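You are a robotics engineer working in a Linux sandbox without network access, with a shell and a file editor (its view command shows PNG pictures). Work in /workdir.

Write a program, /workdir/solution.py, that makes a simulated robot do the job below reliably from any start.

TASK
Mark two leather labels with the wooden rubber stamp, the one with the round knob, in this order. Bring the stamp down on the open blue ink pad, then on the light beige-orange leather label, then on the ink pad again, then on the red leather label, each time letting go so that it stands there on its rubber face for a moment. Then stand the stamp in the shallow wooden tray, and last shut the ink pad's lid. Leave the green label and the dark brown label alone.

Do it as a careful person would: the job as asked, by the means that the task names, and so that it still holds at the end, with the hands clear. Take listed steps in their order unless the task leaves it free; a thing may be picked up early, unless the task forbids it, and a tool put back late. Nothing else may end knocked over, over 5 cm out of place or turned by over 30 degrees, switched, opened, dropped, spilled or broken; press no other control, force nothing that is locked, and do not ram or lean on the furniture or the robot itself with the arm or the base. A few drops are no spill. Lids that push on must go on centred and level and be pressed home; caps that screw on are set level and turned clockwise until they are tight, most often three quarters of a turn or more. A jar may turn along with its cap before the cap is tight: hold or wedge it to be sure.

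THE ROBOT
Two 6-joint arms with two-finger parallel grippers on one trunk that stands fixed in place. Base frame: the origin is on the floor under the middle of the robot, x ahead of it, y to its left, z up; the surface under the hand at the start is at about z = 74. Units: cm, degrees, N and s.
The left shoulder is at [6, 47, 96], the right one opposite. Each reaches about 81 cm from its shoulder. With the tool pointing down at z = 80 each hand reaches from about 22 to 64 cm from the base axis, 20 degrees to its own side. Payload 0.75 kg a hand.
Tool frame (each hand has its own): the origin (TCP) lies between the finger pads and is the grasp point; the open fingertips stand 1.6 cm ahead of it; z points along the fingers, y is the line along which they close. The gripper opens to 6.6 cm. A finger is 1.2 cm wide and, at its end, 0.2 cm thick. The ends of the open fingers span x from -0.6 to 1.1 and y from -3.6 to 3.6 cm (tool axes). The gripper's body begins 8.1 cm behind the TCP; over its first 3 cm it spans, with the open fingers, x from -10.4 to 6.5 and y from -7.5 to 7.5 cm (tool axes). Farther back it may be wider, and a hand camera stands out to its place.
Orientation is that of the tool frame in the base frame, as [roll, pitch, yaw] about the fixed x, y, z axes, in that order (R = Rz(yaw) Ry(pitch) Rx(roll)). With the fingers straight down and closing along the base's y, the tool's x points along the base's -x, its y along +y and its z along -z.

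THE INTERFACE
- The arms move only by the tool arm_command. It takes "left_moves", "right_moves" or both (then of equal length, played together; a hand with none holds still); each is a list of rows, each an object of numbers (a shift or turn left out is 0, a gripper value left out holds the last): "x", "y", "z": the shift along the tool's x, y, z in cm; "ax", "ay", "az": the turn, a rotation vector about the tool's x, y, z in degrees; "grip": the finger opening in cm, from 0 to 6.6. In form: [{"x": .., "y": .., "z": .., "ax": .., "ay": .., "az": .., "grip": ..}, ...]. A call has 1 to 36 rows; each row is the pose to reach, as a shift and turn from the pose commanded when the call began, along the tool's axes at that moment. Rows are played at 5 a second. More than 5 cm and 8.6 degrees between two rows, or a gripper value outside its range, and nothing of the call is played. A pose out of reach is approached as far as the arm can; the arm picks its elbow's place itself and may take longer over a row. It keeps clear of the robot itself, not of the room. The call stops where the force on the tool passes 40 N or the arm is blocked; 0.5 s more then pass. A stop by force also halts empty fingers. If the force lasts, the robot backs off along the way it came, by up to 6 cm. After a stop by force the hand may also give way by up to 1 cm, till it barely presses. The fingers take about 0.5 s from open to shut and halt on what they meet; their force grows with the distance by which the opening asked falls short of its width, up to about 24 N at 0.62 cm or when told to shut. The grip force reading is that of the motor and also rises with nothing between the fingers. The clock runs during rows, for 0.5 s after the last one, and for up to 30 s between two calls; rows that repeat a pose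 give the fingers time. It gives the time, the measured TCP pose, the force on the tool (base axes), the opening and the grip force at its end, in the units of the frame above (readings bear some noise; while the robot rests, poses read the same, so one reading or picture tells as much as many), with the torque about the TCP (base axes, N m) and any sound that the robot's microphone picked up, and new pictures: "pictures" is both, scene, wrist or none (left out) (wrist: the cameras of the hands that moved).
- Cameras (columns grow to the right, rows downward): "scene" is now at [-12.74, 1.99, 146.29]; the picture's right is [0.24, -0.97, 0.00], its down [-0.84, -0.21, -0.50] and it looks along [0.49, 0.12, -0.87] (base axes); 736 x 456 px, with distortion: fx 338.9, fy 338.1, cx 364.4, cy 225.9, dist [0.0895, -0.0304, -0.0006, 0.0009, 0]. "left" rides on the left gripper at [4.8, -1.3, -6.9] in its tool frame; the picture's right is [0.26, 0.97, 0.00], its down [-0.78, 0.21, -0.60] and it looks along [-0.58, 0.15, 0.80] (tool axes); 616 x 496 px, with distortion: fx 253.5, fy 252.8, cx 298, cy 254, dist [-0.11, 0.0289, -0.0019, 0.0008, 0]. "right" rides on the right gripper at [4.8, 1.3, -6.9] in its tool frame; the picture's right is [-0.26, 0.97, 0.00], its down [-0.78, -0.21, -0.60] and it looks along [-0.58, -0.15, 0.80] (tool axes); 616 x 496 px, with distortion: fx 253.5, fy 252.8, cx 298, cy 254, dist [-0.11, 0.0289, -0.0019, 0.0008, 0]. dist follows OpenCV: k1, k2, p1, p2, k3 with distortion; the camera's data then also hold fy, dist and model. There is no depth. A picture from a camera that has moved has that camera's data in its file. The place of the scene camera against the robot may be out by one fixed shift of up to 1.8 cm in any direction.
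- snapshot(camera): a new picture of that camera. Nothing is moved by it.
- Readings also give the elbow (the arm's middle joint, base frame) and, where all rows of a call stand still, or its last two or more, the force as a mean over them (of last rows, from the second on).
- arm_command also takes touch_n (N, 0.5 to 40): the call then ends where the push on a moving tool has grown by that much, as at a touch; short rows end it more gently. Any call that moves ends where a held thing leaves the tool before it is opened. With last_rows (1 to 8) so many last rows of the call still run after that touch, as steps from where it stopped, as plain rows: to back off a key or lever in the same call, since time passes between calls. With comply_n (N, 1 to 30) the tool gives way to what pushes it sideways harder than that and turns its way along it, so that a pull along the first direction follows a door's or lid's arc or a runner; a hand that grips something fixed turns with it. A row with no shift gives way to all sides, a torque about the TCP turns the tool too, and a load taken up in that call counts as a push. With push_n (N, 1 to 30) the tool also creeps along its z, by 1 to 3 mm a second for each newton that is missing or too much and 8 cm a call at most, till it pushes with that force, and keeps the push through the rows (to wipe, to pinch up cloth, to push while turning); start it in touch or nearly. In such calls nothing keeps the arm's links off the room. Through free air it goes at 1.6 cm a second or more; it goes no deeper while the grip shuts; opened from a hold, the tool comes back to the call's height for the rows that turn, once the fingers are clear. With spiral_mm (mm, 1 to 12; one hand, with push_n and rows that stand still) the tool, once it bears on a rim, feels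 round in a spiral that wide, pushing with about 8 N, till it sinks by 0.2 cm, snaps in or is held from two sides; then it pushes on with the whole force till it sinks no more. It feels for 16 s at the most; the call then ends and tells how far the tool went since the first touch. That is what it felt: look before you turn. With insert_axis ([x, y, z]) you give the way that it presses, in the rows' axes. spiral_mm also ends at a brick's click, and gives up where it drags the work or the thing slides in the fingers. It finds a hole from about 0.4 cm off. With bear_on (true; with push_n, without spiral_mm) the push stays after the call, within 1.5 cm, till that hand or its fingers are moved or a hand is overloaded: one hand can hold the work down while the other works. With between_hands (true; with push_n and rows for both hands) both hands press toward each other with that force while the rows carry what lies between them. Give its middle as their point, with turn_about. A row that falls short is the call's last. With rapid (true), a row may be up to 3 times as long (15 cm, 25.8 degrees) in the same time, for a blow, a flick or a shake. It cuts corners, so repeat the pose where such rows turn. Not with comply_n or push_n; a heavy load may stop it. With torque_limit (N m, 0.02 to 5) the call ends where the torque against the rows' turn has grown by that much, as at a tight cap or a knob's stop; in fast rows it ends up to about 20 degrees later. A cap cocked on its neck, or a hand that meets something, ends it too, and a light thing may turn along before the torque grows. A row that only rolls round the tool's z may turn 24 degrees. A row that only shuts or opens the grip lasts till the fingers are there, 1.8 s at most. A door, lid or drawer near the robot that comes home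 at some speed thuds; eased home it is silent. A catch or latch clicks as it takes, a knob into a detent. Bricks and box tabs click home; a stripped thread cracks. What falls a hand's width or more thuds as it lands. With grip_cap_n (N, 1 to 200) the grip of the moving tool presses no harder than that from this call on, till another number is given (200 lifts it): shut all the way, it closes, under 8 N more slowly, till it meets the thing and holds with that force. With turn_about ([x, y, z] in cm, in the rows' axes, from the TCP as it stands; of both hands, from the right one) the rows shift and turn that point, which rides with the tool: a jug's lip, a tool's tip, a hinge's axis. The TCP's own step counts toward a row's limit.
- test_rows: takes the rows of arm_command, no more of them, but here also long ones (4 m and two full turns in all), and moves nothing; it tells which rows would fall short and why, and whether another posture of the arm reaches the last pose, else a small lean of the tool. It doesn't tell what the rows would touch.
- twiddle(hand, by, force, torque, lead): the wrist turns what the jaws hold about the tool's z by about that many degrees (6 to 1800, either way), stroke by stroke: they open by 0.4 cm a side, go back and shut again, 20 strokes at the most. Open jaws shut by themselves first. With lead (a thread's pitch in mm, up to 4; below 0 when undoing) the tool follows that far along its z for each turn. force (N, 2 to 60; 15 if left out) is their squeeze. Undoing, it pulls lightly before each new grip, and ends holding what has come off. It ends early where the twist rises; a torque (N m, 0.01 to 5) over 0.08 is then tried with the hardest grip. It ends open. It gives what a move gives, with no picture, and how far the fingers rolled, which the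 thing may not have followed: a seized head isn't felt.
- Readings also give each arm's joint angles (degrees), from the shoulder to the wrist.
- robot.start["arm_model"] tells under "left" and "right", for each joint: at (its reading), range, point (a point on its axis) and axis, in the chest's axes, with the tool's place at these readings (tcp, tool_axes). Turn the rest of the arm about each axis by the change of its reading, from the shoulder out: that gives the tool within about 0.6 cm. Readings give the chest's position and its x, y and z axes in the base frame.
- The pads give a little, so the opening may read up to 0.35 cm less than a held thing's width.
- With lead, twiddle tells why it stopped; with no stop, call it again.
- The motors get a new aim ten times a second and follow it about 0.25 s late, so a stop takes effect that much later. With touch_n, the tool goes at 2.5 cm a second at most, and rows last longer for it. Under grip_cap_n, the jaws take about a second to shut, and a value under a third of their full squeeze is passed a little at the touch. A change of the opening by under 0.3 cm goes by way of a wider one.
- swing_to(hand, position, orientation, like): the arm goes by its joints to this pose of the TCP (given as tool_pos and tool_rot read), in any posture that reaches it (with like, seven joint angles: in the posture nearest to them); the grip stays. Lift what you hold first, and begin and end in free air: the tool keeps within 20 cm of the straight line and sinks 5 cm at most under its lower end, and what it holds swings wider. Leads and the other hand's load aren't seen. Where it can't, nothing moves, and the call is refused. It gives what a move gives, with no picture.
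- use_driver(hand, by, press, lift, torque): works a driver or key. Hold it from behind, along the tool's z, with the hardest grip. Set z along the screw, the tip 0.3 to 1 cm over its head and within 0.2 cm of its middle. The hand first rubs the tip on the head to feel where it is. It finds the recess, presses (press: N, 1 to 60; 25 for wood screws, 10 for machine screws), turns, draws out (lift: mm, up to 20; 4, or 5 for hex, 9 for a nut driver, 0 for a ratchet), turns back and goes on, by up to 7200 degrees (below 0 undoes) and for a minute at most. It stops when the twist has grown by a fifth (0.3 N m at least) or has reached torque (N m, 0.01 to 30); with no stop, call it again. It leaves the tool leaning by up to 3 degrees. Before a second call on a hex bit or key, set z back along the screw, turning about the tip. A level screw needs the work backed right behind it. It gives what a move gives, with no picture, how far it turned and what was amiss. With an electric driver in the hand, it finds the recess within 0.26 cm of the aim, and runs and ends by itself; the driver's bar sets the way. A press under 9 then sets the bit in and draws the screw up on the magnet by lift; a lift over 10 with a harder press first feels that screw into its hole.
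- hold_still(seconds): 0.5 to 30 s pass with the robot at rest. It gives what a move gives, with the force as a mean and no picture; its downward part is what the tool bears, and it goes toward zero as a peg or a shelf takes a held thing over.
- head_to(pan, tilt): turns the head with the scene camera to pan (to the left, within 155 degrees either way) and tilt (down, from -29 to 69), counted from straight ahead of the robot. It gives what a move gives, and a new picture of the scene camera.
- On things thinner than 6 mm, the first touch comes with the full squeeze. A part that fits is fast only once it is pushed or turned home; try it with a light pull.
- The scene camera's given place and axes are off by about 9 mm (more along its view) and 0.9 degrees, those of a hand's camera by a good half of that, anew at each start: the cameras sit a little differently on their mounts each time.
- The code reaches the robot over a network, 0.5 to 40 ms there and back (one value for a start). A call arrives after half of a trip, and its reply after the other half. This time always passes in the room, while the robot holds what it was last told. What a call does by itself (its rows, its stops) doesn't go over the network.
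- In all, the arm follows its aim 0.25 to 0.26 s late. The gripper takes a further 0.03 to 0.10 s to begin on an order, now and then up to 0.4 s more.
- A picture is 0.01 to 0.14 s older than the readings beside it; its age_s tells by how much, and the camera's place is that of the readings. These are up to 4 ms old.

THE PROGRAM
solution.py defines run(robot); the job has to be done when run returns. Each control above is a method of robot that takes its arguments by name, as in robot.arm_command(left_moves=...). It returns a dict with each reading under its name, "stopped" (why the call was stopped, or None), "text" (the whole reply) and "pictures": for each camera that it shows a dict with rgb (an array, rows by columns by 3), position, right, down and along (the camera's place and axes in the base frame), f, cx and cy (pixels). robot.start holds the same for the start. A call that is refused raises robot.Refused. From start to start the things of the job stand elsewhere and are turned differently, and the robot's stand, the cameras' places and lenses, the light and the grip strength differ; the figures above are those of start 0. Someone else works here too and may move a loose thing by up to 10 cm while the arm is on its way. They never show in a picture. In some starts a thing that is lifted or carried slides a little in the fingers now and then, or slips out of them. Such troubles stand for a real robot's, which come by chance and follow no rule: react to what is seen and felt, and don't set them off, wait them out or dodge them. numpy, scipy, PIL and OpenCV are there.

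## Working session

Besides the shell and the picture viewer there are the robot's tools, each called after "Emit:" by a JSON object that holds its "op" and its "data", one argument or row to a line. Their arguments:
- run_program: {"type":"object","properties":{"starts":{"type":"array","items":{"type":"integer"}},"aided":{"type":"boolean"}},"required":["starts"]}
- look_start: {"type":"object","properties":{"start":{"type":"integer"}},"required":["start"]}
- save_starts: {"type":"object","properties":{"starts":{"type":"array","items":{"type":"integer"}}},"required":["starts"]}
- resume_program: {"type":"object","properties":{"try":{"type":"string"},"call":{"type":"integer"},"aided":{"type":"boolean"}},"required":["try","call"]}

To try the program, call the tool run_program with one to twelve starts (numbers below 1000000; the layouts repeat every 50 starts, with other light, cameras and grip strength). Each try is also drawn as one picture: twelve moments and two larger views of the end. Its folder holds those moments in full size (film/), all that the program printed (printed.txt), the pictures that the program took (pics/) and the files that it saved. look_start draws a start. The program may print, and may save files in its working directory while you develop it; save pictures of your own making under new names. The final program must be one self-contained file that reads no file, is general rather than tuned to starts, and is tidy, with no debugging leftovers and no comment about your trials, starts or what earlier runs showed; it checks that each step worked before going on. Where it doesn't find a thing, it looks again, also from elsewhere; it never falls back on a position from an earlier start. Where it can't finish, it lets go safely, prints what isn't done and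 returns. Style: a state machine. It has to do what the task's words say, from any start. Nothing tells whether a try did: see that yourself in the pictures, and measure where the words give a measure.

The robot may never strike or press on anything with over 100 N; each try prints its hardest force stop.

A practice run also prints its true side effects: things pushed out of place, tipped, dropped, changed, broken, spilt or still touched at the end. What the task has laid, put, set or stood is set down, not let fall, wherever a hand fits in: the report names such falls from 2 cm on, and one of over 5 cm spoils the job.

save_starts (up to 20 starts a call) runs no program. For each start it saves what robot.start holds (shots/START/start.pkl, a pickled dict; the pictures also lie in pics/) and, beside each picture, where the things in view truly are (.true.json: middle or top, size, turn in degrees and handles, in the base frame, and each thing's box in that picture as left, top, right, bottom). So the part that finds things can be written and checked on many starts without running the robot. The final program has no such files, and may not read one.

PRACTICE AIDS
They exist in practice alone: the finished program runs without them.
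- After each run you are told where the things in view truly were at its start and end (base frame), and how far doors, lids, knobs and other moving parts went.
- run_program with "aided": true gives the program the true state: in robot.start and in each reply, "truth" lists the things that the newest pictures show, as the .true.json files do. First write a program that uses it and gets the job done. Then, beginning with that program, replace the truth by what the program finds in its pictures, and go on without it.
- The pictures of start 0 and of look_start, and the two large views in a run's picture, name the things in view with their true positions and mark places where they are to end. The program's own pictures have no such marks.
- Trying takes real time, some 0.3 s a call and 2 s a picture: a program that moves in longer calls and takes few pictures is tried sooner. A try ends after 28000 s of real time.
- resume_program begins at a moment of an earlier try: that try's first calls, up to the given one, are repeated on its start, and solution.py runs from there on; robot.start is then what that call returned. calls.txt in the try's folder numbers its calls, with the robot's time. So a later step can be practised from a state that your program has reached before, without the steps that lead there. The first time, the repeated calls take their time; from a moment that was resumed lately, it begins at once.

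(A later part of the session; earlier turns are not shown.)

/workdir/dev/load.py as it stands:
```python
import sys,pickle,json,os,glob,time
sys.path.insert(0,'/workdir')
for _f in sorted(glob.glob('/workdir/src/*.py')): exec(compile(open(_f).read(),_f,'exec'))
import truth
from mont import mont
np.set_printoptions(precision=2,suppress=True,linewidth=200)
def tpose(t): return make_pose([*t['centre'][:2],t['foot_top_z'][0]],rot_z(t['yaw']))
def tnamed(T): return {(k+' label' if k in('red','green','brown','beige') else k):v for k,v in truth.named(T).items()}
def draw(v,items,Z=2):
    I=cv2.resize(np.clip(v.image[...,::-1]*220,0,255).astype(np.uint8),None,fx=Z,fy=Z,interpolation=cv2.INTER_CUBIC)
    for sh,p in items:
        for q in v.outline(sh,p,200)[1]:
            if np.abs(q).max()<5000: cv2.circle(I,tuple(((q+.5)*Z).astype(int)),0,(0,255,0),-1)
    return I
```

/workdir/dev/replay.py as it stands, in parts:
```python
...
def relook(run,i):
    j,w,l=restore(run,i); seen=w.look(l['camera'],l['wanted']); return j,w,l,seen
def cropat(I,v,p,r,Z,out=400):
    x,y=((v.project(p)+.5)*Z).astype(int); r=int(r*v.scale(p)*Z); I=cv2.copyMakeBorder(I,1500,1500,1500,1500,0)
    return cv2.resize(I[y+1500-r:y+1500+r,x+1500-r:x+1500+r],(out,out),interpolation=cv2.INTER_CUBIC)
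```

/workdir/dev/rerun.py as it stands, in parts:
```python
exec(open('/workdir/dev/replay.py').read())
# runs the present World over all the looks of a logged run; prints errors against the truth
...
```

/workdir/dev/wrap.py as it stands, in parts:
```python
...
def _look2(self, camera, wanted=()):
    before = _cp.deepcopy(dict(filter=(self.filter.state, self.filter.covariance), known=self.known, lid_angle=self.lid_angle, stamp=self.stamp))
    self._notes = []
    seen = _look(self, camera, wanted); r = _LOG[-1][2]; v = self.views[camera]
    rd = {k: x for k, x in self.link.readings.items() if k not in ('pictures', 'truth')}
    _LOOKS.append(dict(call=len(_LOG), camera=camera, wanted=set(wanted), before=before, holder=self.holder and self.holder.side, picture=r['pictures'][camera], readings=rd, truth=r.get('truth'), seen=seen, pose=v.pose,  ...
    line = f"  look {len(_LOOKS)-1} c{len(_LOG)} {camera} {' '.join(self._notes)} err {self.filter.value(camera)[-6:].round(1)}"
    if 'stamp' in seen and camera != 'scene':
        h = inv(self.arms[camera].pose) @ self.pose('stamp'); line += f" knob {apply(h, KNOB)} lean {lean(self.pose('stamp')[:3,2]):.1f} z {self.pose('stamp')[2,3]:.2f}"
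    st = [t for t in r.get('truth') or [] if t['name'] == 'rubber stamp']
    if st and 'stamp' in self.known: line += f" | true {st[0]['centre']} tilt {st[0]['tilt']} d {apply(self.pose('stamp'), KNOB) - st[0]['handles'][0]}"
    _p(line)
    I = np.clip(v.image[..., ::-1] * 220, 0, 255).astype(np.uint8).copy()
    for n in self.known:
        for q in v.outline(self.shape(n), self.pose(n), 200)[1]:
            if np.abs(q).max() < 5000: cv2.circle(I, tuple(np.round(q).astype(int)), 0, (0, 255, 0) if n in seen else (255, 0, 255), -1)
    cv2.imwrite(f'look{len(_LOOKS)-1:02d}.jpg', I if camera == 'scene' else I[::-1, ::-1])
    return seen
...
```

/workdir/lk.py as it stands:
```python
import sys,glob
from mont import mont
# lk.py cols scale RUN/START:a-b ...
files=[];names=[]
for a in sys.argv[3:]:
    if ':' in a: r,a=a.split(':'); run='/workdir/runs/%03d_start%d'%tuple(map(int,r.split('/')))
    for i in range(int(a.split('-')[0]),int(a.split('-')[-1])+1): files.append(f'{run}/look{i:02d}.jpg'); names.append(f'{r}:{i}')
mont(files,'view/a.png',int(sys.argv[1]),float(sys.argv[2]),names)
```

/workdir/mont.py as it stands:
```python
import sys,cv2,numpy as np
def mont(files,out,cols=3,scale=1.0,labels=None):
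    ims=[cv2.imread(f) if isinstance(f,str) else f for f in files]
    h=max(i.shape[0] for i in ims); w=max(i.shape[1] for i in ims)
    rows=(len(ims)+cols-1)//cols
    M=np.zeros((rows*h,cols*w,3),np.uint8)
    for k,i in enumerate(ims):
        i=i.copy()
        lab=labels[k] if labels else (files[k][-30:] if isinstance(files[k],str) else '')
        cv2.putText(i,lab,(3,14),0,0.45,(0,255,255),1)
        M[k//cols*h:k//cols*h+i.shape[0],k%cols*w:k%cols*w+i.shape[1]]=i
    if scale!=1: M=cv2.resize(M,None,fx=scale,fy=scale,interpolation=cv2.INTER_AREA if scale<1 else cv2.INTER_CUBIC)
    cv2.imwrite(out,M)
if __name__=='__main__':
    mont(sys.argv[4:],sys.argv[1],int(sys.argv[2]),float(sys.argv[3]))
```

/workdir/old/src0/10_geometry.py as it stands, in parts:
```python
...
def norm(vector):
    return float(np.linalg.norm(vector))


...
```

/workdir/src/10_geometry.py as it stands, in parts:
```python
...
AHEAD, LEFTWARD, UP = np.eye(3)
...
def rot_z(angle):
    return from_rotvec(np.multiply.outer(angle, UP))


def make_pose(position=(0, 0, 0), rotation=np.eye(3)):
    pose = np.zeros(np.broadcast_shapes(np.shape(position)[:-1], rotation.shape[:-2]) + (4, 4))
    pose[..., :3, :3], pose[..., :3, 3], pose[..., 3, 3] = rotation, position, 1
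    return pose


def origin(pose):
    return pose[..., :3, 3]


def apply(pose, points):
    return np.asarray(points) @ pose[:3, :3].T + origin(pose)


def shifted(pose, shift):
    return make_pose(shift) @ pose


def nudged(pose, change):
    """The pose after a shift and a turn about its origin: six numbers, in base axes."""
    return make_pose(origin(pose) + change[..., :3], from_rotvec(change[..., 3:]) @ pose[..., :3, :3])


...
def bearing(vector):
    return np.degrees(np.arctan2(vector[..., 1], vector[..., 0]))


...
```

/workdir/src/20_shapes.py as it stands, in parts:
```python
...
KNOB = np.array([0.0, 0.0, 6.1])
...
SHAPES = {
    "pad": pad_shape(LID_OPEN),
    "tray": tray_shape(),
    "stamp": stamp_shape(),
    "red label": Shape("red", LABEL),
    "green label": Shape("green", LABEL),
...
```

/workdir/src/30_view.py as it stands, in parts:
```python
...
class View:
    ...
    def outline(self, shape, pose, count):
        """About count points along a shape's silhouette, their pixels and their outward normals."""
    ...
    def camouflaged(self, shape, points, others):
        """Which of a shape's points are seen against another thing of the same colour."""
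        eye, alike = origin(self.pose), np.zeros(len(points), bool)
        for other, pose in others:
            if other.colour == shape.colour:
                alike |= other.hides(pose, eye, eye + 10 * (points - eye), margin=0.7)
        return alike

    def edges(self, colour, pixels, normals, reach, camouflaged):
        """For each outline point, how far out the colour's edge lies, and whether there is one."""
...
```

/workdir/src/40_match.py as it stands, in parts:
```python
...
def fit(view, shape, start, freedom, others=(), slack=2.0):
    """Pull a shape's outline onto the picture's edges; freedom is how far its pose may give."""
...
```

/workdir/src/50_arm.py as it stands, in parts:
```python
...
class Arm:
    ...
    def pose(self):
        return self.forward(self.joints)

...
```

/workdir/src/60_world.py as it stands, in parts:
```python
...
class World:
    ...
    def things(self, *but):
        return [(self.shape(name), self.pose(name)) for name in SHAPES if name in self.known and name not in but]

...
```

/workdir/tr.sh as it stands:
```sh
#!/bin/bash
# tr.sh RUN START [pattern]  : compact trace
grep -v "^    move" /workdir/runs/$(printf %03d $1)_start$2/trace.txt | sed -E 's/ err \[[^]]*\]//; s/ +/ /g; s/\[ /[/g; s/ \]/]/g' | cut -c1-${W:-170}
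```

```bash
cd /workdir; for s in 2 5 6 7 9 14 16 17; do echo "== $s"; grep -B1 -E "^(SURVEY|RECOVER)" runs/011_start$s/trace.txt | grep "  on " | sed -E 's/ +/ /g; s/\[ /[/g; s/ \]/]/g' | cut -c1-120; done; W=200 ./tr.sh 11 5 | head -16
```

```text
== 2
 on pad True [-0.16 -0.05 1.31] yaw -0 lean 0.0 | TRUE [0. 0.2] foot 75.3 yaw 0.0 tilt 0
 on beige label True [0.07 -0.2 0.17] yaw -1 lean 0.0 | TRUE [0.1 -0.2] foot 74.3 yaw 0.0 tilt 0
 on pad True [0.06 -0.16 1.29] yaw -1 lean 0.1 | TRUE [-0.2 -0.1] foot 75.3 yaw -1.0 tilt 0
 on red label True [0.27 0.2 0.18] yaw 1 lean 0.0 | TRUE [0.1 0.2] foot 74.3 yaw 1.0 tilt 0
 on tray True [0.07 -0.04 0.42] yaw 0 lean 0.8 | TRUE [0.1 -0.2] foot 74.5 yaw 0.0 tilt 0
== 5
 on pad True [-0.09 -0.11 1.23] yaw 0 lean 0.2 | TRUE [0. 0.2] foot 75.3 yaw 0.0 tilt 0
 on beige label True [-0.29 -0.02 0.29] yaw 0 lean 0.3 | TRUE [0. -0.3] foot 74.3 yaw 0.0 tilt 0
 on pad True [-0.09 0.33 1.29] yaw -0 lean 0.1 | TRUE [0.2 -0.3] foot 75.3 yaw 0.0 tilt 0
 on red label True [0.12 -0.06 0.07] yaw -1 lean 0.1 | TRUE [0. 0.] foot 74.3 yaw -1.0 tilt 0
 on tray True [-0.99 -1.74 0.41] yaw 1 lean 0.3 | TRUE [-0.8 -1.8] foot 74.5 yaw -1.0 tilt 0
== 6
 on pad True [0.07 0.15 1.34] yaw 0 lean 0.2 | TRUE [0.1 -0.2] foot 75.3 yaw 0.0 tilt 0
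 on beige label True [-0.24 -0.07 0.25] yaw 1 lean 0.2 | TRUE [0.2 -0.1] foot 74.3 yaw 0.0 tilt 0
 on pad True [0.01 0.21 1.34] yaw 1 lean 0.3 | TRUE [0.2 -0.2] foot 75.3 yaw 0.0 tilt 0
 on red label True [0.18 -0.14 0.28] yaw 0 lean 0.2 | TRUE [0.2 0.2] foot 74.3 yaw 0.0 tilt 0
 on tray True [-0.79 -1.54 0.41] yaw 13 lean 0.2 | TRUE [1.6 -0.3] foot 74.5 yaw 13.0 tilt 0
== 7
 on pad True [0.93 -0.19 1.27] yaw -2 lean 0.2 | TRUE [-0.3 -0.8] foot 75.3 yaw -1.0 tilt 0
 on beige label True [-0.07 -0.29 0.28] yaw -0 lean 0.1 | TRUE [0.3 0.] foot 74.3 yaw -1.0 tilt 0
 on pad True [0.1 0.05 1.37] yaw 1 lean 0.2 | TRUE [0.1 -0.1] foot 75.3 yaw -1.0 tilt 0
 on red label True [0.2 -0.31 0.26] yaw 0 lean 0.0 | TRUE [0.3 -0.2] foot 74.3 yaw 0.0 tilt 0
 on tray True [0.21 -0.08 0.27] yaw 15 lean 0.4 | TRUE [0.1 0.] foot 74.5 yaw 16.0 tilt 0
== 9
 on pad True [-0.24 -0.02 1.22] yaw -0 lean 0.3 | TRUE [0. 0.2] foot 75.3 yaw 0.0 tilt 0
 on beige label True [0.16 -0.26 0.23] yaw -0 lean 0.1 | TRUE [0.3 -0.1] foot 74.3 yaw 0.0 tilt 0
 on pad True [0.08 -0.01 1.33] yaw -0 lean 0.1 | TRUE [0. -0.1] foot 75.3 yaw 0.0 tilt 0
 on red label True [0.21 -0.11 0.21] yaw -0 lean 0.2 | TRUE [0.2 -0.1] foot 74.3 yaw 0.0 tilt 0
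 on tray True [0.03 -0.32 0.45] yaw 5 lean 0.0 | TRUE [0.3 0.] foot 74.5 yaw 5.0 tilt 0
== 14
 on pad True [-0.17 0.04 1.27] yaw -1 lean 0.2 | TRUE [0.2 -0.1] foot 75.3 yaw 0.0 tilt 0
 on beige label True [-0.02 -0. 0.2] yaw 0 lean 0.2 | TRUE [-0.1 0.] foot 74.3 yaw 0.0 tilt 0
 on pad True [-0.32 -0.23 1.28] yaw -0 lean 0.1 | TRUE [0.3 0.2] foot 75.3 yaw 0.0 tilt 0
 on red label True [0.28 -0.07 0.26] yaw -1 lean 0.1 | TRUE [0.3 0.] foot 74.3 yaw -1.0 tilt 0
 on tray True [-0.34 0.32 0.22] yaw -90 lean 2.6 | TRUE [0.2 -0.1] foot 74.5 yaw -89.0 tilt 0
== 16
 on pad True [-0.05 -0.03 1.23] yaw -1 lean 0.2 | TRUE [0.1 0.] foot 75.3 yaw 0.0 tilt 0
 on beige label True [-0.29 -0.62 0.19] yaw -5 lean 0.2 | TRUE [0.5 0.3] foot 74.3 yaw -6.0 tilt 0
 on pad True [0.03 -0.01 1.27] yaw -0 lean 0.1 | TRUE [0. 0.1] foot 75.3 yaw 0.0 tilt 0
 on pad True [0.99 -0.43 1.16] yaw -4 lean 0.1 | TRUE [-1. 0.3] foot 75.3 yaw -4.0 tilt 0
 on red label True [0.85 -0.08 0.32] yaw 1 lean 0.1 | TRUE [0.5 0.3] foot 74.3 yaw 2.0 tilt 0
 on tray True [0.07 0.09 0.4] yaw -85 lean 0.2 | TRUE [0.1 -0.1] foot 74.5 yaw -85.0 tilt 0
== 17
 on pad True [0.49 -0.59 1.26] yaw 1 lean 0.3 | TRUE [0.6 0.5] foot 75.3 yaw 0.0 tilt 0
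 on beige label True [-0.33 -0.08 0.29] yaw 0 lean 0.1 | TRUE [0.4 0.1] foot 74.3 yaw 1.0 tilt 0
 on pad True [-0.01 -0.28 1.25] yaw 0 lean 0.4 | TRUE [0.3 0.] foot 75.3 yaw -1.0 tilt 0
 on red label True [0.06 0.28 0.17] yaw -1 lean 0.3 | TRUE [0. 0.3] foot 74.3 yaw -1.0 tilt 0
 on tray True [-1.45 -0.22 0.48] yaw -38 lean 0.2 | TRUE [0. -1.4] foot 74.5 yaw -39.0 tilt 0
PREPARE step 0 c0 t0.0 right q [52. 29. 59. -0. 92. 52.] w 6.62
 look 0 c2 scene S:pa10/100 S:tr8/88 S:st8/85 S:re10/100 S:gr10/84 S:br10/100 S:be10/100 | true [25.7, -8.5, 77.9] tilt 0 d [2.44 -1.35 -4.17]
 look 1 c3 left tr5/100 br10/98 be10/100 | true [25.7, -8.5, 77.9] tilt 0 d [2.44 -1.35 -4.17]
 look 2 c4 right pa10/100 re10/100 gr5/100 br4/98 be10/100 | true [25.7, -8.5, 77.9] tilt 0 d [2.44 -1.35 -4.17]
 look 3 c7 scene pa10/100 tr8/91 re10/100 gr10/88 br10/100 be10/100 st8/65 S:st10/77 | true [25.7, -8.5, 77.9] tilt 0 d [2.44 -1.35 -4.17]
SURVEY step 0 c7 t13.3 right q [2. -4. 110. 1. 73. -48.] w 6.62
APPROACH step 0 c7 t13.3 right q [2. -4. 110. 1. 73. -48.] w 6.62
 SETBACK no hand can take the stamp to the pad
RECOVER step 0 c7 t13.3 left q [-2. -4. 110. -1. 73. 48.] w 6.59
 look 4 c12 left tr5/88 br10/100 be5/88 S:st0/0 | true [25.7, -8.5, 77.9] tilt 0 d [2.44 -1.35 -4.17]
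SURVEY step 0 c12 t19.9 left q [-0. -7. 100. -2. 87. 50.] w 5.03
 look 5 c13 left tr5/92 br10/100 be5/90 S:st9/58
 look 6 c14 scene pa10/100 tr8/91 re10/100 gr10/88 br10/99 be10/100 S:st10/78 | true [25.7, -8.5, 77.9] tilt 0 d [-0.16 -0.37 0.18]
APPROACH step 0 c14 t19.9 left q [-0. -7. 100. -2. 88. 50.] w 5.03
 look 7 c19 right pa8/96 re10/100 gr9/100 be7/98 st10/82 knob [-0.08 0.06 6.62] lean 0.1 z 74.08 | true [25.7, -8.5, 77.9] tilt 0 d [-0.13 -0.24 0.08]
GRASP step 0 c19 t32.8 right q [65. 27. 97. -4. 47. 21.] w 5.04
```

```bash
cd /workdir && W=210 ./tr.sh 11 6 | sed -n '/APPROACH step 4/,/SHUT_LID/p' | head -50;  W=210 ./tr.sh 11 16 | sed -n '/APPROACH step 3/,/APPROACH step 2/p' | head -60
```

```text
APPROACH step 4 c123 t129.9 right q [23. 53. 66. 54. 31. -77.] w 5.01
 look 33 c125 right pa7/92 tr10/98 st10/96 knob [1.14 0.07 6.13] lean 0.3 z 74.27 | true [62.4, -11.6, 78.2] tilt 0 d [-0.45 -0.28 -0.03]
GRASP step 4 c125 t131.5 right q [22. 60. 49. 37. 49. -66.] w 5.01
 look 34 c127 right pa4/94 tr3/100 tr3/100 st10/89 knob [-0.04 0.01 -0.08] lean 0.3 z 74.28 | true [62.4, -11.6, 78.2] tilt 0 d [-0.44 -0.27 -0.02]
 look 35 c131 right pa7/92 tr6/100 st8/95 knob [-0.1 -0.07 -0.05] lean 2.1 z 77.63 | true [62.5, -11.7, 81.6] tilt 1 d [-0.42 -0.14 -0.07]
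HAND_OVER step 4 c131 t137.3 right q [25. 67. 39. 33. 51. -61.] w 2.74
 look 36 c136 right tr6/95 br6/67 be9/100 st8/89 knob [-0.09 -0.05 -0.03] lean 1.2 z 77.04 | true [28.7, 15.7, 81.1] tilt 1 d [-0.26 0.14 -0.06]
 look 37 c139 left pa10/77 gr10/100 st8/96 knob [-3.42 -0.33 6.38] lean 2.1 z 76.78 | true [28.6, 15.6, 80.8] tilt 1 d [-0.32 -0.28 -0.13]
 look 38 c143 left pa7/85 re3/0 gr10/100 re3/37 st8/73 knob [-4.66 -0.03 -0.31] lean 3.3 z 76.78 | true [28.6, 15.6, 80.7] tilt 1 d [-0.27 -0.32 -0.03]
 look 39 c151 left pa8/85 gr10/100 st8/86 knob [-4.61 0.04 -0.49] lean 7.1 z 76.83 | true [28.7, 15.6, 80.7] tilt 2 d [-0.28 -0.1 -0.02]
CARRY step 4 c151 t169.5 left q [-32. 36. 129. 69. -43. -17.] w 2.9
HAND_OVER step 4 c151 t169.5 left q [-32. 36. 129. 69. -43. -17.] w 2.9
PUT_ASIDE step 4 c151 t169.5 left q [-32. 36. 129. 69. -43. -17.] w 2.9
 SETBACK there is no room to put the stamp down
RECOVER step 4 c151 t169.5 left q [-32. 36. 129. 69. -43. -17.] w 2.9
 look 40 c154 left pa9/76 re3/51 gr10/100 re3/51 st8/85 knob [-4.6 0.09 -0.44] lean 7.6 z 78.20 | true [28.6, 15.7, 82.1] tilt 2 d [-0.27 -0.05 -0.05]
SURVEY step 4 c154 t173.0 left q [-32. 32. 130. 72. -42. -21.] w 2.9
CARRY step 4 c154 t173.0 left q [-32. 32. 130. 72. -42. -21.] w 2.9
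HAND_OVER step 4 c154 t173.0 left q [-32. 32. 130. 72. -42. -21.] w 2.9
PUT_ASIDE step 4 c154 t173.0 left q [-32. 32. 130. 72. -42. -21.] w 2.9
 SETBACK there is no room to put the stamp down
RECOVER step 4 c154 t173.0 left q [-32. 32. 130. 72. -42. -21.] w 2.9
 look 41 c157 left pa10/80 re4/77 gr10/100 st8/87 knob [-4.61 0.02 -0.47] lean 7.7 z 79.61 | true [28.6, 15.7, 83.5] tilt 2 d [-0.29 -0.02 -0.04]
SURVEY step 4 c157 t176.5 left q [-32. 29. 130. 75. -41. -25.] w 2.9
CARRY step 4 c157 t176.5 left q [-32. 29. 130. 75. -41. -25.] w 2.9
HAND_OVER step 4 c157 t176.5 left q [-32. 29. 130. 75. -41. -25.] w 2.9
PUT_ASIDE step 4 c157 t176.5 left q [-32. 29. 130. 75. -41. -25.] w 2.9
 SETBACK there is no room to put the stamp down
RECOVER step 4 c157 t176.5 left q [-32. 29. 130. 75. -41. -25.] w 2.9
 look 42 c160 left pa10/77 re4/87 gr10/100 st8/88 knob [-4.63 0.05 -0.49] lean 7.8 z 81.15 | true [28.5, 15.8, 85.0] tilt 2 d [-0.32 -0.03 -0.01]
SURVEY step 4 c160 t180.1 left q [-32. 25. 131. 78. -40. -29.] w 2.9
CARRY step 4 c160 t180.1 left q [-32. 25. 131. 78. -40. -29.] w 2.9
HAND_OVER step 4 c160 t180.1 left q [-32. 25. 131. 78. -40. -29.] w 2.9
PUT_ASIDE step 4 c160 t180.1 left q [-32. 25. 131. 78. -40. -29.] w 2.9
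 SETBACK there is no room to put the stamp down
RECOVER step 4 c160 t180.1 left q [-32. 25. 131. 78. -40. -29.] w 2.9
 look 43 c163 left pa10/75 re4/85 gr10/100 st8/91 knob [-4.61 0.06 -0.48] lean 7.1 z 82.53 | true [28.4, 15.7, 86.4] tilt 2 d [-0.28 -0.03 -0.01]
SURVEY step 4 c163 t183.8 left q [-32. 22. 131. 80. -39. -33.] w 2.9
CARRY step 4 c163 t183.8 left q [-32. 22. 131. 80. -39. -33.] w 2.9
 look 44 c166 left tr6/90 br10/100 be10/100 st9/92 knob [-4.58 -0.1 -0.46] lean 0.8 z 78.29 | true [40.7, 25.2, 82.2] tilt 7 d [-0.26 0.24 -0.01]
SET_DOWN step 4 c166 t194.1 left q [-50. 67. 58. 35. 102. -147.] w 2.9
 look 45 c170 left tr3/85 gr8/90 be5/100 st7/84 knob [-4.56 0.03 -0.46] lean 2.2 z 75.82 | true [40.7, 27.9, 79.8] tilt 7 d [-0.23 -0.02 0.02]
 look 46 c176 left tr4/79 st8/77 knob [-4.66 0.08 -0.15] lean 6.3 z 74.81 | true [40.8, 27.7, 78.8] tilt 8 d [-0.11 -0.16 -0.02]
 on tray True [-1.08 -1.31 0.81] yaw 12 lean 6.3 | TRUE [1.3 -0.1] foot 74.5 yaw 13.0 tilt 8
LET_STAND step 4 c176 t207.3 left q [-4. 48. 126. 62. -57. -6.] w 2.9
 look 47 c181 left pa6/84 tr5/93 gr10/100 br6/100 be10/100 st9/90 knob [-2.88 -0. 6.04] lean 0.2 z 74.41 | true [41.1, 27.5, 78.4] tilt 0 d [-0.23 -0.04 -0.09]
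 on tray True [-0.79 -1.54 0.41] yaw 13 lean 0.2 | TRUE [1.6 -0.3] foot 74.5 yaw 13.0 tilt 0
SURVEY step 5 c181 t213.0 left q [4. 37. 133. 72. -57. -10.] w 5.01
SHUT_LID step 5 c181 t213.0 left q [4. 37. 133. 72. -57. -10.] w 5.01
APPROACH step 3 c87 t91.2 left q [-45. 34. 83. 2. 61. -31.] w 4.99
 on pad True [0.03 -0.01 1.27] yaw -0 lean 0.1 | TRUE [0. 0.1] foot 75.3 yaw 0.0 tilt 0
 look 26 c90 left pa7/92 tr4/90 gr4/100 be9/100 st9/98 knob [0.84 -0.06 6.42] lean 0.1 z 75.14 | true [37.8, 16.2, 79.2] tilt 0 d [0.16 -0.55 -0.16]
GRASP step 3 c90 t98.4 left q [-32. 62. 43. -23. 105. 142.] w 4.99
 look 27 c93 left pa5/97 be7/98 st9/88 knob [0.02 0.01 -0.09] lean 0.1 z 75.09 | true [37.8, 16.2, 79.2] tilt 0 d [0.13 -0.55 -0.21]
 look 28 c97 left pa6/89 gr5/100 be3/100 st7/90 knob [0.03 0.07 -0.15] lean 1.1 z 78.63 | true [37.8, 16.1, 82.7] tilt 1 d [0.21 -0.53 -0.17]
HAND_OVER step 3 c97 t105.1 left q [-34. 58. 55. -24. 97. 143.] w 2.63
 look 29 c101 left re10/99 st8/91 knob [0.01 0.13 -0.07] lean 0.6 z 76.97 | true [32.4, -7.4, 81.0] tilt 1 d [-0.11 -0.49 -0.13]
 !! 102 right hand out of reach, approached as far as the arm can: row 13 (row 13: the arm can't take that pose from this posture; short by 1.8 cm and 3.0 degrees)
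 SETBACK the right arm stopped: out of reach
RECOVER step 3 c102 t115.7 right q [33. 18. 124. -16. -3. -11.] w 5.03
 look 30 c108 left re10/98 st8/93 knob [0.01 0.11 -0.11] lean 1.0 z 76.55 | true [32.3, -7.2, 80.6] tilt 1 d [-0.06 -0.44 -0.15]
SURVEY step 3 c108 t123.7 left q [-55. 58. 58. -41. 48. 78.] w 2.63
CARRY step 3 c108 t123.7 left q [-55. 58. 58. -41. 48. 78.] w 2.63
HAND_OVER step 3 c108 t123.7 left q [-55. 58. 58. -41. 48. 78.] w 2.63
 look 31 c112 left re10/100 st8/93 knob [-0.05 0.14 -0.12] lean 0.8 z 76.56 | true [32.3, -7.3, 80.6] tilt 1 d [-0.08 -0.44 -0.15]
 look 32 c114 right pa3/74 tr5/66 re7/100 gr10/99 st7/92 knob [-5.53 -0.89 6.62] lean 1.2 z 76.77 | true [32.3, -7.4, 80.8] tilt 1 d [1.37 0.53 -0.13]
 look 33 c118 right pa3/82 tr3/71 gr10/98 pa3/67 st7/82 knob [-4.95 -0.02 -0.65] lean 2.3 z 76.90 | true [32.2, -7.4, 80.9] tilt 1 d [1.48 0.26 -0.]
 look 34 c120 right pa3/85 gr10/98 pa3/88 st7/87 knob [-4.65 0.11 -0.46] lean 2.0 z 76.92 | true [32.2, -7.4, 80.9] tilt 1 d [1.51 0.26 -0.09]
 look 35 c128 right pa3/61 tr6/86 gr10/98 pa3/61 st9/92 knob [-4.47 0.03 -0.52] lean 4.6 z 76.97 | true [32.3, -7.4, 81.0] tilt 1 d [1.5 0.21 -0.05]
CARRY step 3 c128 t148.5 right q [45. 40. 115. -45. -30. 23.] w 2.89
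 look 36 c130 right pa7/92 re10/100 st9/72 knob [-4.42 -0.06 -0.61] lean 2.1 z 78.13 | true [39.2, -15.1, 82.1] tilt 4 d [1.77 0.08 -0.07]
SET_DOWN step 3 c130 t151.3 right q [46. 38. 122. 14. -34. -6.] w 2.89
 look 37 c133 right pa5/92 re8/83 st9/71 knob [-4.38 -0.02 -0.65] lean 0.8 z 75.58 | true [43.0, -18.1, 79.5] tilt 7 d [1.53 0.02 -0.02]
 look 38 c138 right pa4/91 re5/60 re5/60 st9/72 knob [-4.34 -0.03 -0.73] lean 1.3 z 74.59 | true [43.3, -18.1, 78.6] tilt 7 d [1.56 -0.01 -0.01]
 on red label True [0.05 0.14 0.59] yaw -3 lean 1.3 | TRUE [0.1 0.] foot 74.3 yaw 1.0 tilt 7
LET_STAND step 3 c138 t157.3 right q [37. 47. 119. 1. -43. -1.] w 2.89
 look 39 c143 right pa6/88 re4/88 st10/76 knob [-3.35 0.35 6.31] lean 2.2 z 74.10 | true [43.4, -17.7, 78.2] tilt 0 d [1.84 0.41 -0.21]
 on red label False [0.99 0.47 0.1] yaw 3 lean 2.2 | TRUE [0.2 0.5] foot 74.3 yaw 3.0 tilt 0
 SETBACK the stamp does not stand on the red label
RECOVER step 3 c143 t162.8 right q [37. 35. 130. 1. -41. -0.] w 4.98
 look 40 c148 right pa9/75 re4/67 st10/94 knob [-1.85 0.49 12.32] lean 0.2 z 74.04 | true [43.4, -17.7, 78.2] tilt 0 d [1.73 0.46 -0.26]
SURVEY step 3 c148 t168.2 right q [37. 21. 139. 0. -36. 1.] w 4.98
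APPROACH step 3 c148 t168.2 right q [37. 21. 139. 0. -36. 1.] w 4.98
 on pad False [-2.3 33.99 0.04] yaw 31 lean 0.2 | TRUE [0.2 0.5] foot 74.3 yaw 3.0 tilt 0
 look 41 c151 right st10/99 knob [-0.64 0.77 6.91] lean 1.0 z 74.53 | true [43.4, -17.7, 78.2] tilt 0 d [2.56 -1.15 0.23]
SURVEY step 2 c151 t176.5 right q [53. 73. 28. -34. 108. 129.] w 4.98
APPROACH step 2 c151 t176.5 right q [53. 73. 28. -34. 108. 129.] w 4.98
APPROACH step 3 c181 t210.1 right q [63. 58. 55. -1. 22. 1.] w 5.01
 on pad True [0.99 -0.43 1.16] yaw -4 lean 0.1 | TRUE [-1. 0.3] foot 75.3 yaw -4.0 tilt 0
 look 50 c186 left pa7/93 tr4/93 gr4/100 be6/100 st10/100 knob [1.08 -0.26 6.19] lean 0.1 z 75.17 | true [36.8, 16.4, 79.2] tilt 0 d [0.93 0.26 -0.13]
GRASP step 3 c186 t224.8 left q [-32. 61. 45. -22. 105. 145.] w 5.03
 look 51 c188 left pa3/95 gr4/96 be6/99 st9/83 knob [-0.15 -0.09 0.26] lean 0.2 z 75.10 | true [36.8, 16.4, 79.2] tilt 0 d [0.81 0.27 -0.2]
 look 52 c190 left pa3/90 gr4/100 be5/100 st9/84 knob [0.03 -0.12 -0.04] lean 0.2 z 75.10 | true [36.8, 16.4, 79.2] tilt 0 d [0.85 0.26 -0.2]
 look 53 c194 left pa4/92 gr5/100 st7/88 knob [0.08 0.04 -0.2] lean 1.3 z 78.47 | true [36.7, 16.3, 82.6] tilt 2 d [0.89 0.23 -0.13]
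HAND_OVER step 3 c194 t232.2 left q [-34. 57. 57. -22. 98. 147.] w 2.63
 look 54 c198 left re10/100 st8/91 knob [0.02 0.1 -0.06] lean 0.4 z 76.87 | true [30.9, -8.0, 80.8] tilt 0 d [1.27 -0.05 -0.03]
 look 55 c200 right pa5/67 tr6/70 re6/100 gr10/99 st8/92 knob [-3.68 0.23 5.66] lean 0.4 z 76.64 | true [30.9, -7.9, 80.6] tilt 1 d [1.15 0.05 -0.06]
 look 56 c203 right pa4/86 tr3/65 gr10/93 tr3/65 st7/89 knob [-4.71 0.11 -0.25] lean 0.7 z 76.63 | true [30.9, -7.9, 80.5] tilt 1 d [1.09 0.15 0.03]
 look 57 c211 right pa3/81 tr7/88 gr10/97 st9/87 knob [-4.57 0. -0.26] lean 3.0 z 76.65 | true [31.1, -7.8, 80.6] tilt 1 d [1.1 -0.04 -0.06]
CARRY step 3 c211 t258.6 right q [48. 40. 121. -30. -36. 11.] w 2.9
 look 58 c213 right pa7/88 re10/100 st9/74 knob [-4.57 -0.09 -0.22] lean 1.0 z 78.31 | true [40.4, -14.9, 82.2] tilt 4 d [1.27 -0. 0.01]
SET_DOWN step 3 c213 t261.1 right q [46. 38. 122. 14. -36. -5.] w 2.9
 look 59 c216 right pa4/87 re6/93 st9/76 knob [-4.52 -0.05 -0.23] lean 1.3 z 75.41 | true [43.4, -18.1, 79.3] tilt 3 d [1.31 0.01 0.01]
 look 60 c223 right pa4/93 re3/68 re3/68 st9/73 knob [-4.56 -0.08 -0.2] lean 1.5 z 74.64 | true [43.6, -18.0, 78.5] tilt 5 d [1.37 0.03 0.04]
 on red label True [0.39 -0.06 0.64] yaw -1 lean 1.5 | TRUE [0.2 0.1] foot 74.3 yaw 1.0 tilt 5
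LET_STAND step 3 c223 t268.1 right q [39. 47. 120. 6. -45. -3.] w 2.9
 look 61 c228 right pa5/90 re4/91 st10/82 knob [-3.13 0.04 6.43] lean 0.1 z 74.32 | true [43.9, -17.8, 78.2] tilt 0 d [1.41 0.07 0.02]
 on red label True [0.85 -0.08 0.32] yaw 1 lean 0.1 | TRUE [0.5 0.3] foot 74.3 yaw 2.0 tilt 0
SURVEY step 4 c228 t273.6 right q [40. 36. 130. 8. -44. -4.] w 5.02
```

```bash
cd /workdir && python lk.py 3 1 11/6:38-39 45 11/16:34-35 37
```

```text
(no output)
```

View /workdir/view/a.png

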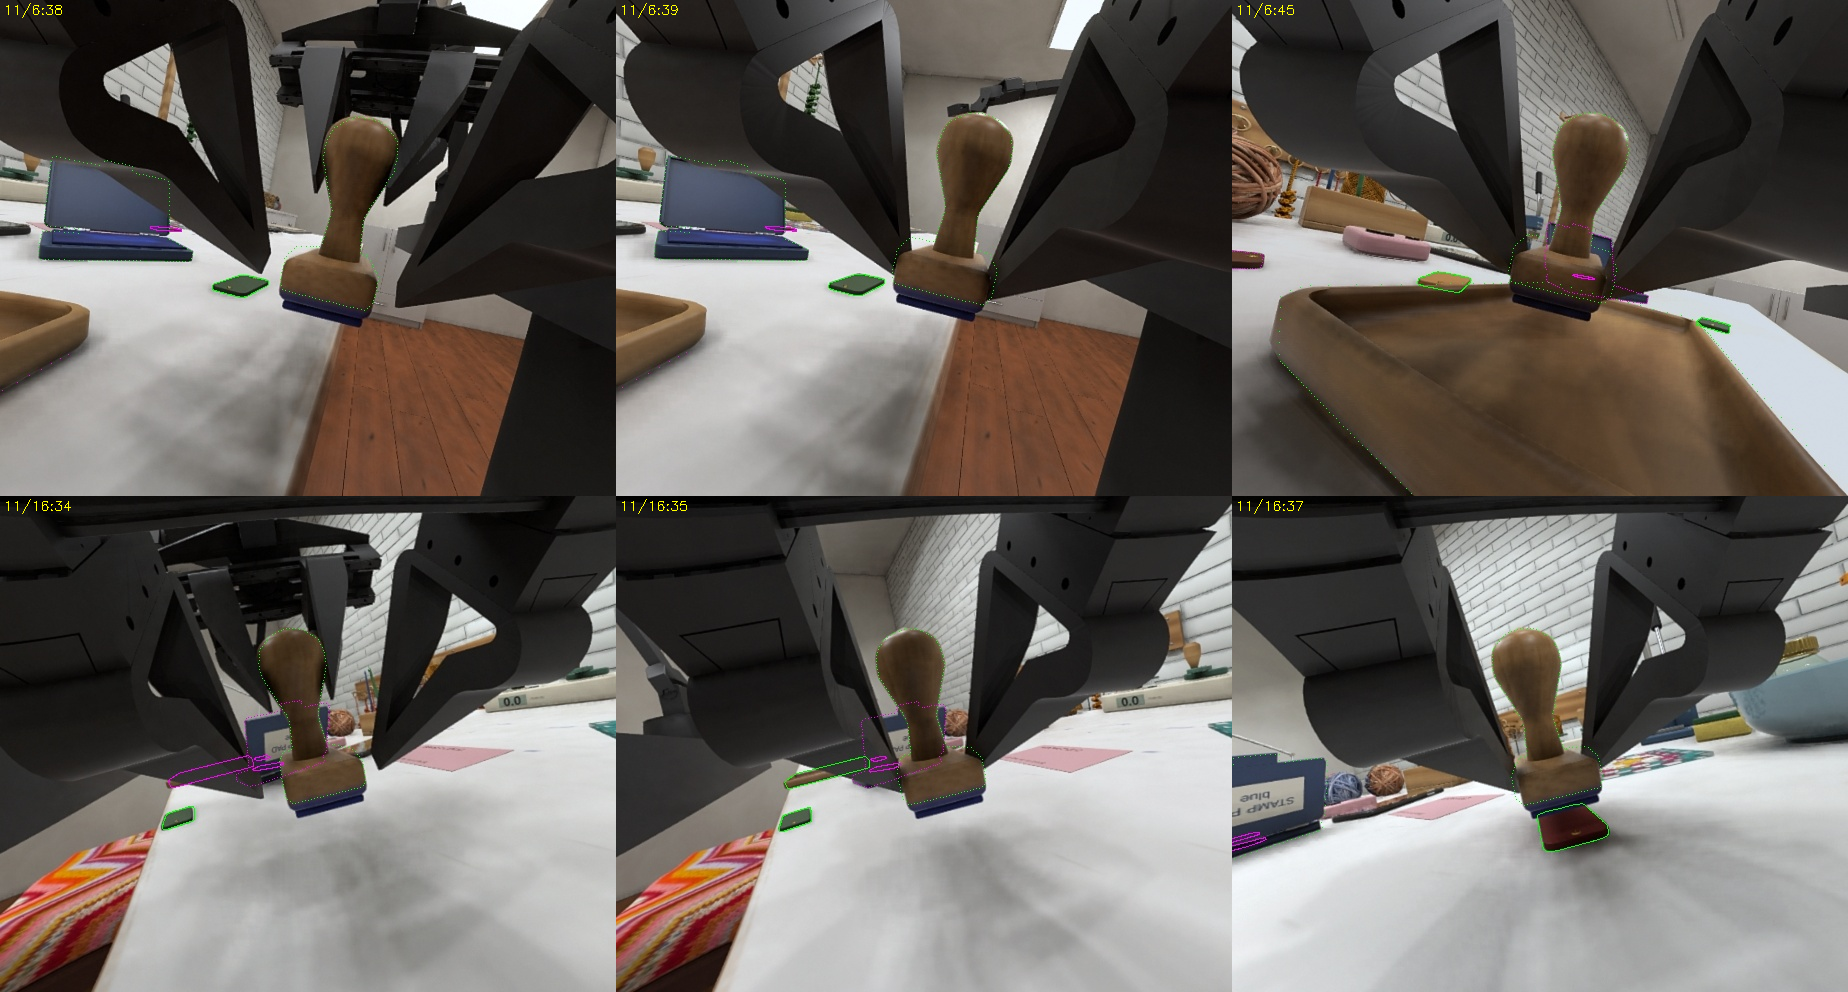

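```bash
cd /workdir && export OMP_NUM_THREADS=1 OPENBLAS_NUM_THREADS=1 && cat > dev/t_blk.py <<'E'
exec(open('/workdir/dev/replay.py').read())
ims=[];lab=[]
def show(w,v,pose,Z=4):
    sh=SHAPES['stamp']; I=cv2.resize(np.clip(v.image[...,::-1]**.7*250,0,255).astype(np.uint8),None,fx=Z,fy=Z,interpolation=cv2.INTER_CUBIC)
    pts,px,nm=v.outline(sh,pose,190); cam=v.camouflaged(sh,apply(pose,pts),w.things('stamp'))
    off,f=v.edges('wood',px,nm,6,cam)
    for q,n,o,k in zip(px,nm,off,f):
        cv2.circle(I,tuple(((q+.5)*Z).astype(int)),2,(0,255,0) if k else (0,0,255),-1)
        if k: cv2.circle(I,tuple(((q+n*o+.5)*Z).astype(int)),2,(255,255,0),-1)
    return cropat(I,v,apply(pose,[0,0,3.4]),6,Z,600)
for a in sys.argv[1:]:
    run,i=a.split(':'); j,w,l,seen=relook(run,int(i)); v=w.views[l['camera']]
    st=[t for t in l['truth'] if t['name']=='rubber stamp'][0]; ax=np.subtract(st['handles'][0],st['centre']); ax/=norm(ax)
    p=w.pose('stamp'); up=make_pose(origin(p),rot_z(bearing(p[:,0])))
    if st['tilt']>2: up=nudged(up,np.r_[0,0,0,np.cross(UP,ax)/norm(np.cross(UP,ax))*st['tilt']])
    up=shifted(up,apply(p,KNOB)-apply(up,KNOB))
    m=fit(v,SHAPES['stamp'],up,[2,2,2,.3,.3,8],w.things('stamp')); m=fit(v,SHAPES['stamp'],m.pose,[2,2,2,.3,.3,8],w.things('stamp'))
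    m2=fit(v,SHAPES['stamp'],m.pose,[2,2,2,8,8,8],w.things('stamp'))
    print(a,'true',st['tilt'],ax,'est',p[:3,2],'%.2f'%w.last['stamp'].support,'firm',m.pose[:3,2],'%.2f'%m.support,'freed',m2.pose[:3,2],'%.2f'%m2.support,np.sqrt(np.diag(m2.covariance)))
    ims+=[show(w,v,p),show(w,v,m.pose)]; lab+=[a,'firm']
mont(ims[::2]+ims[1::2],'view/a.png',len(ims)//2,1,lab[::2]+lab[1::2])
E
python dev/t_blk.py 11/6:39 11/16:35 11/16:37
```

```text
11/6:39 true 2 [-0.05  0.    1.  ] est [-0.02 -0.12  0.99] 0.86 firm [-0. -0.  1.] 0.69 freed [-0.02 -0.12  0.99] 0.86 [0.08 0.25 0.07 1.54 0.89 1.8 ]
11/16:35 true 1 [0. 0. 1.] est [0.05 0.06 1.  ] 0.92 firm [0. 0. 1.] 0.82 freed [0.04 0.07 1.  ] 0.91 [0.12 0.2  0.08 1.15 0.94 1.43]
11/16:37 true 7 [-0.09 -0.05  0.99] est [ 0.01 -0.01  1.  ] 0.72 firm [-0.11 -0.06  0.99] 0.67 freed [-0.02 -0.02  1.  ] 0.72 [0.23 0.14 0.07 1.   1.44 1.6 ]
```

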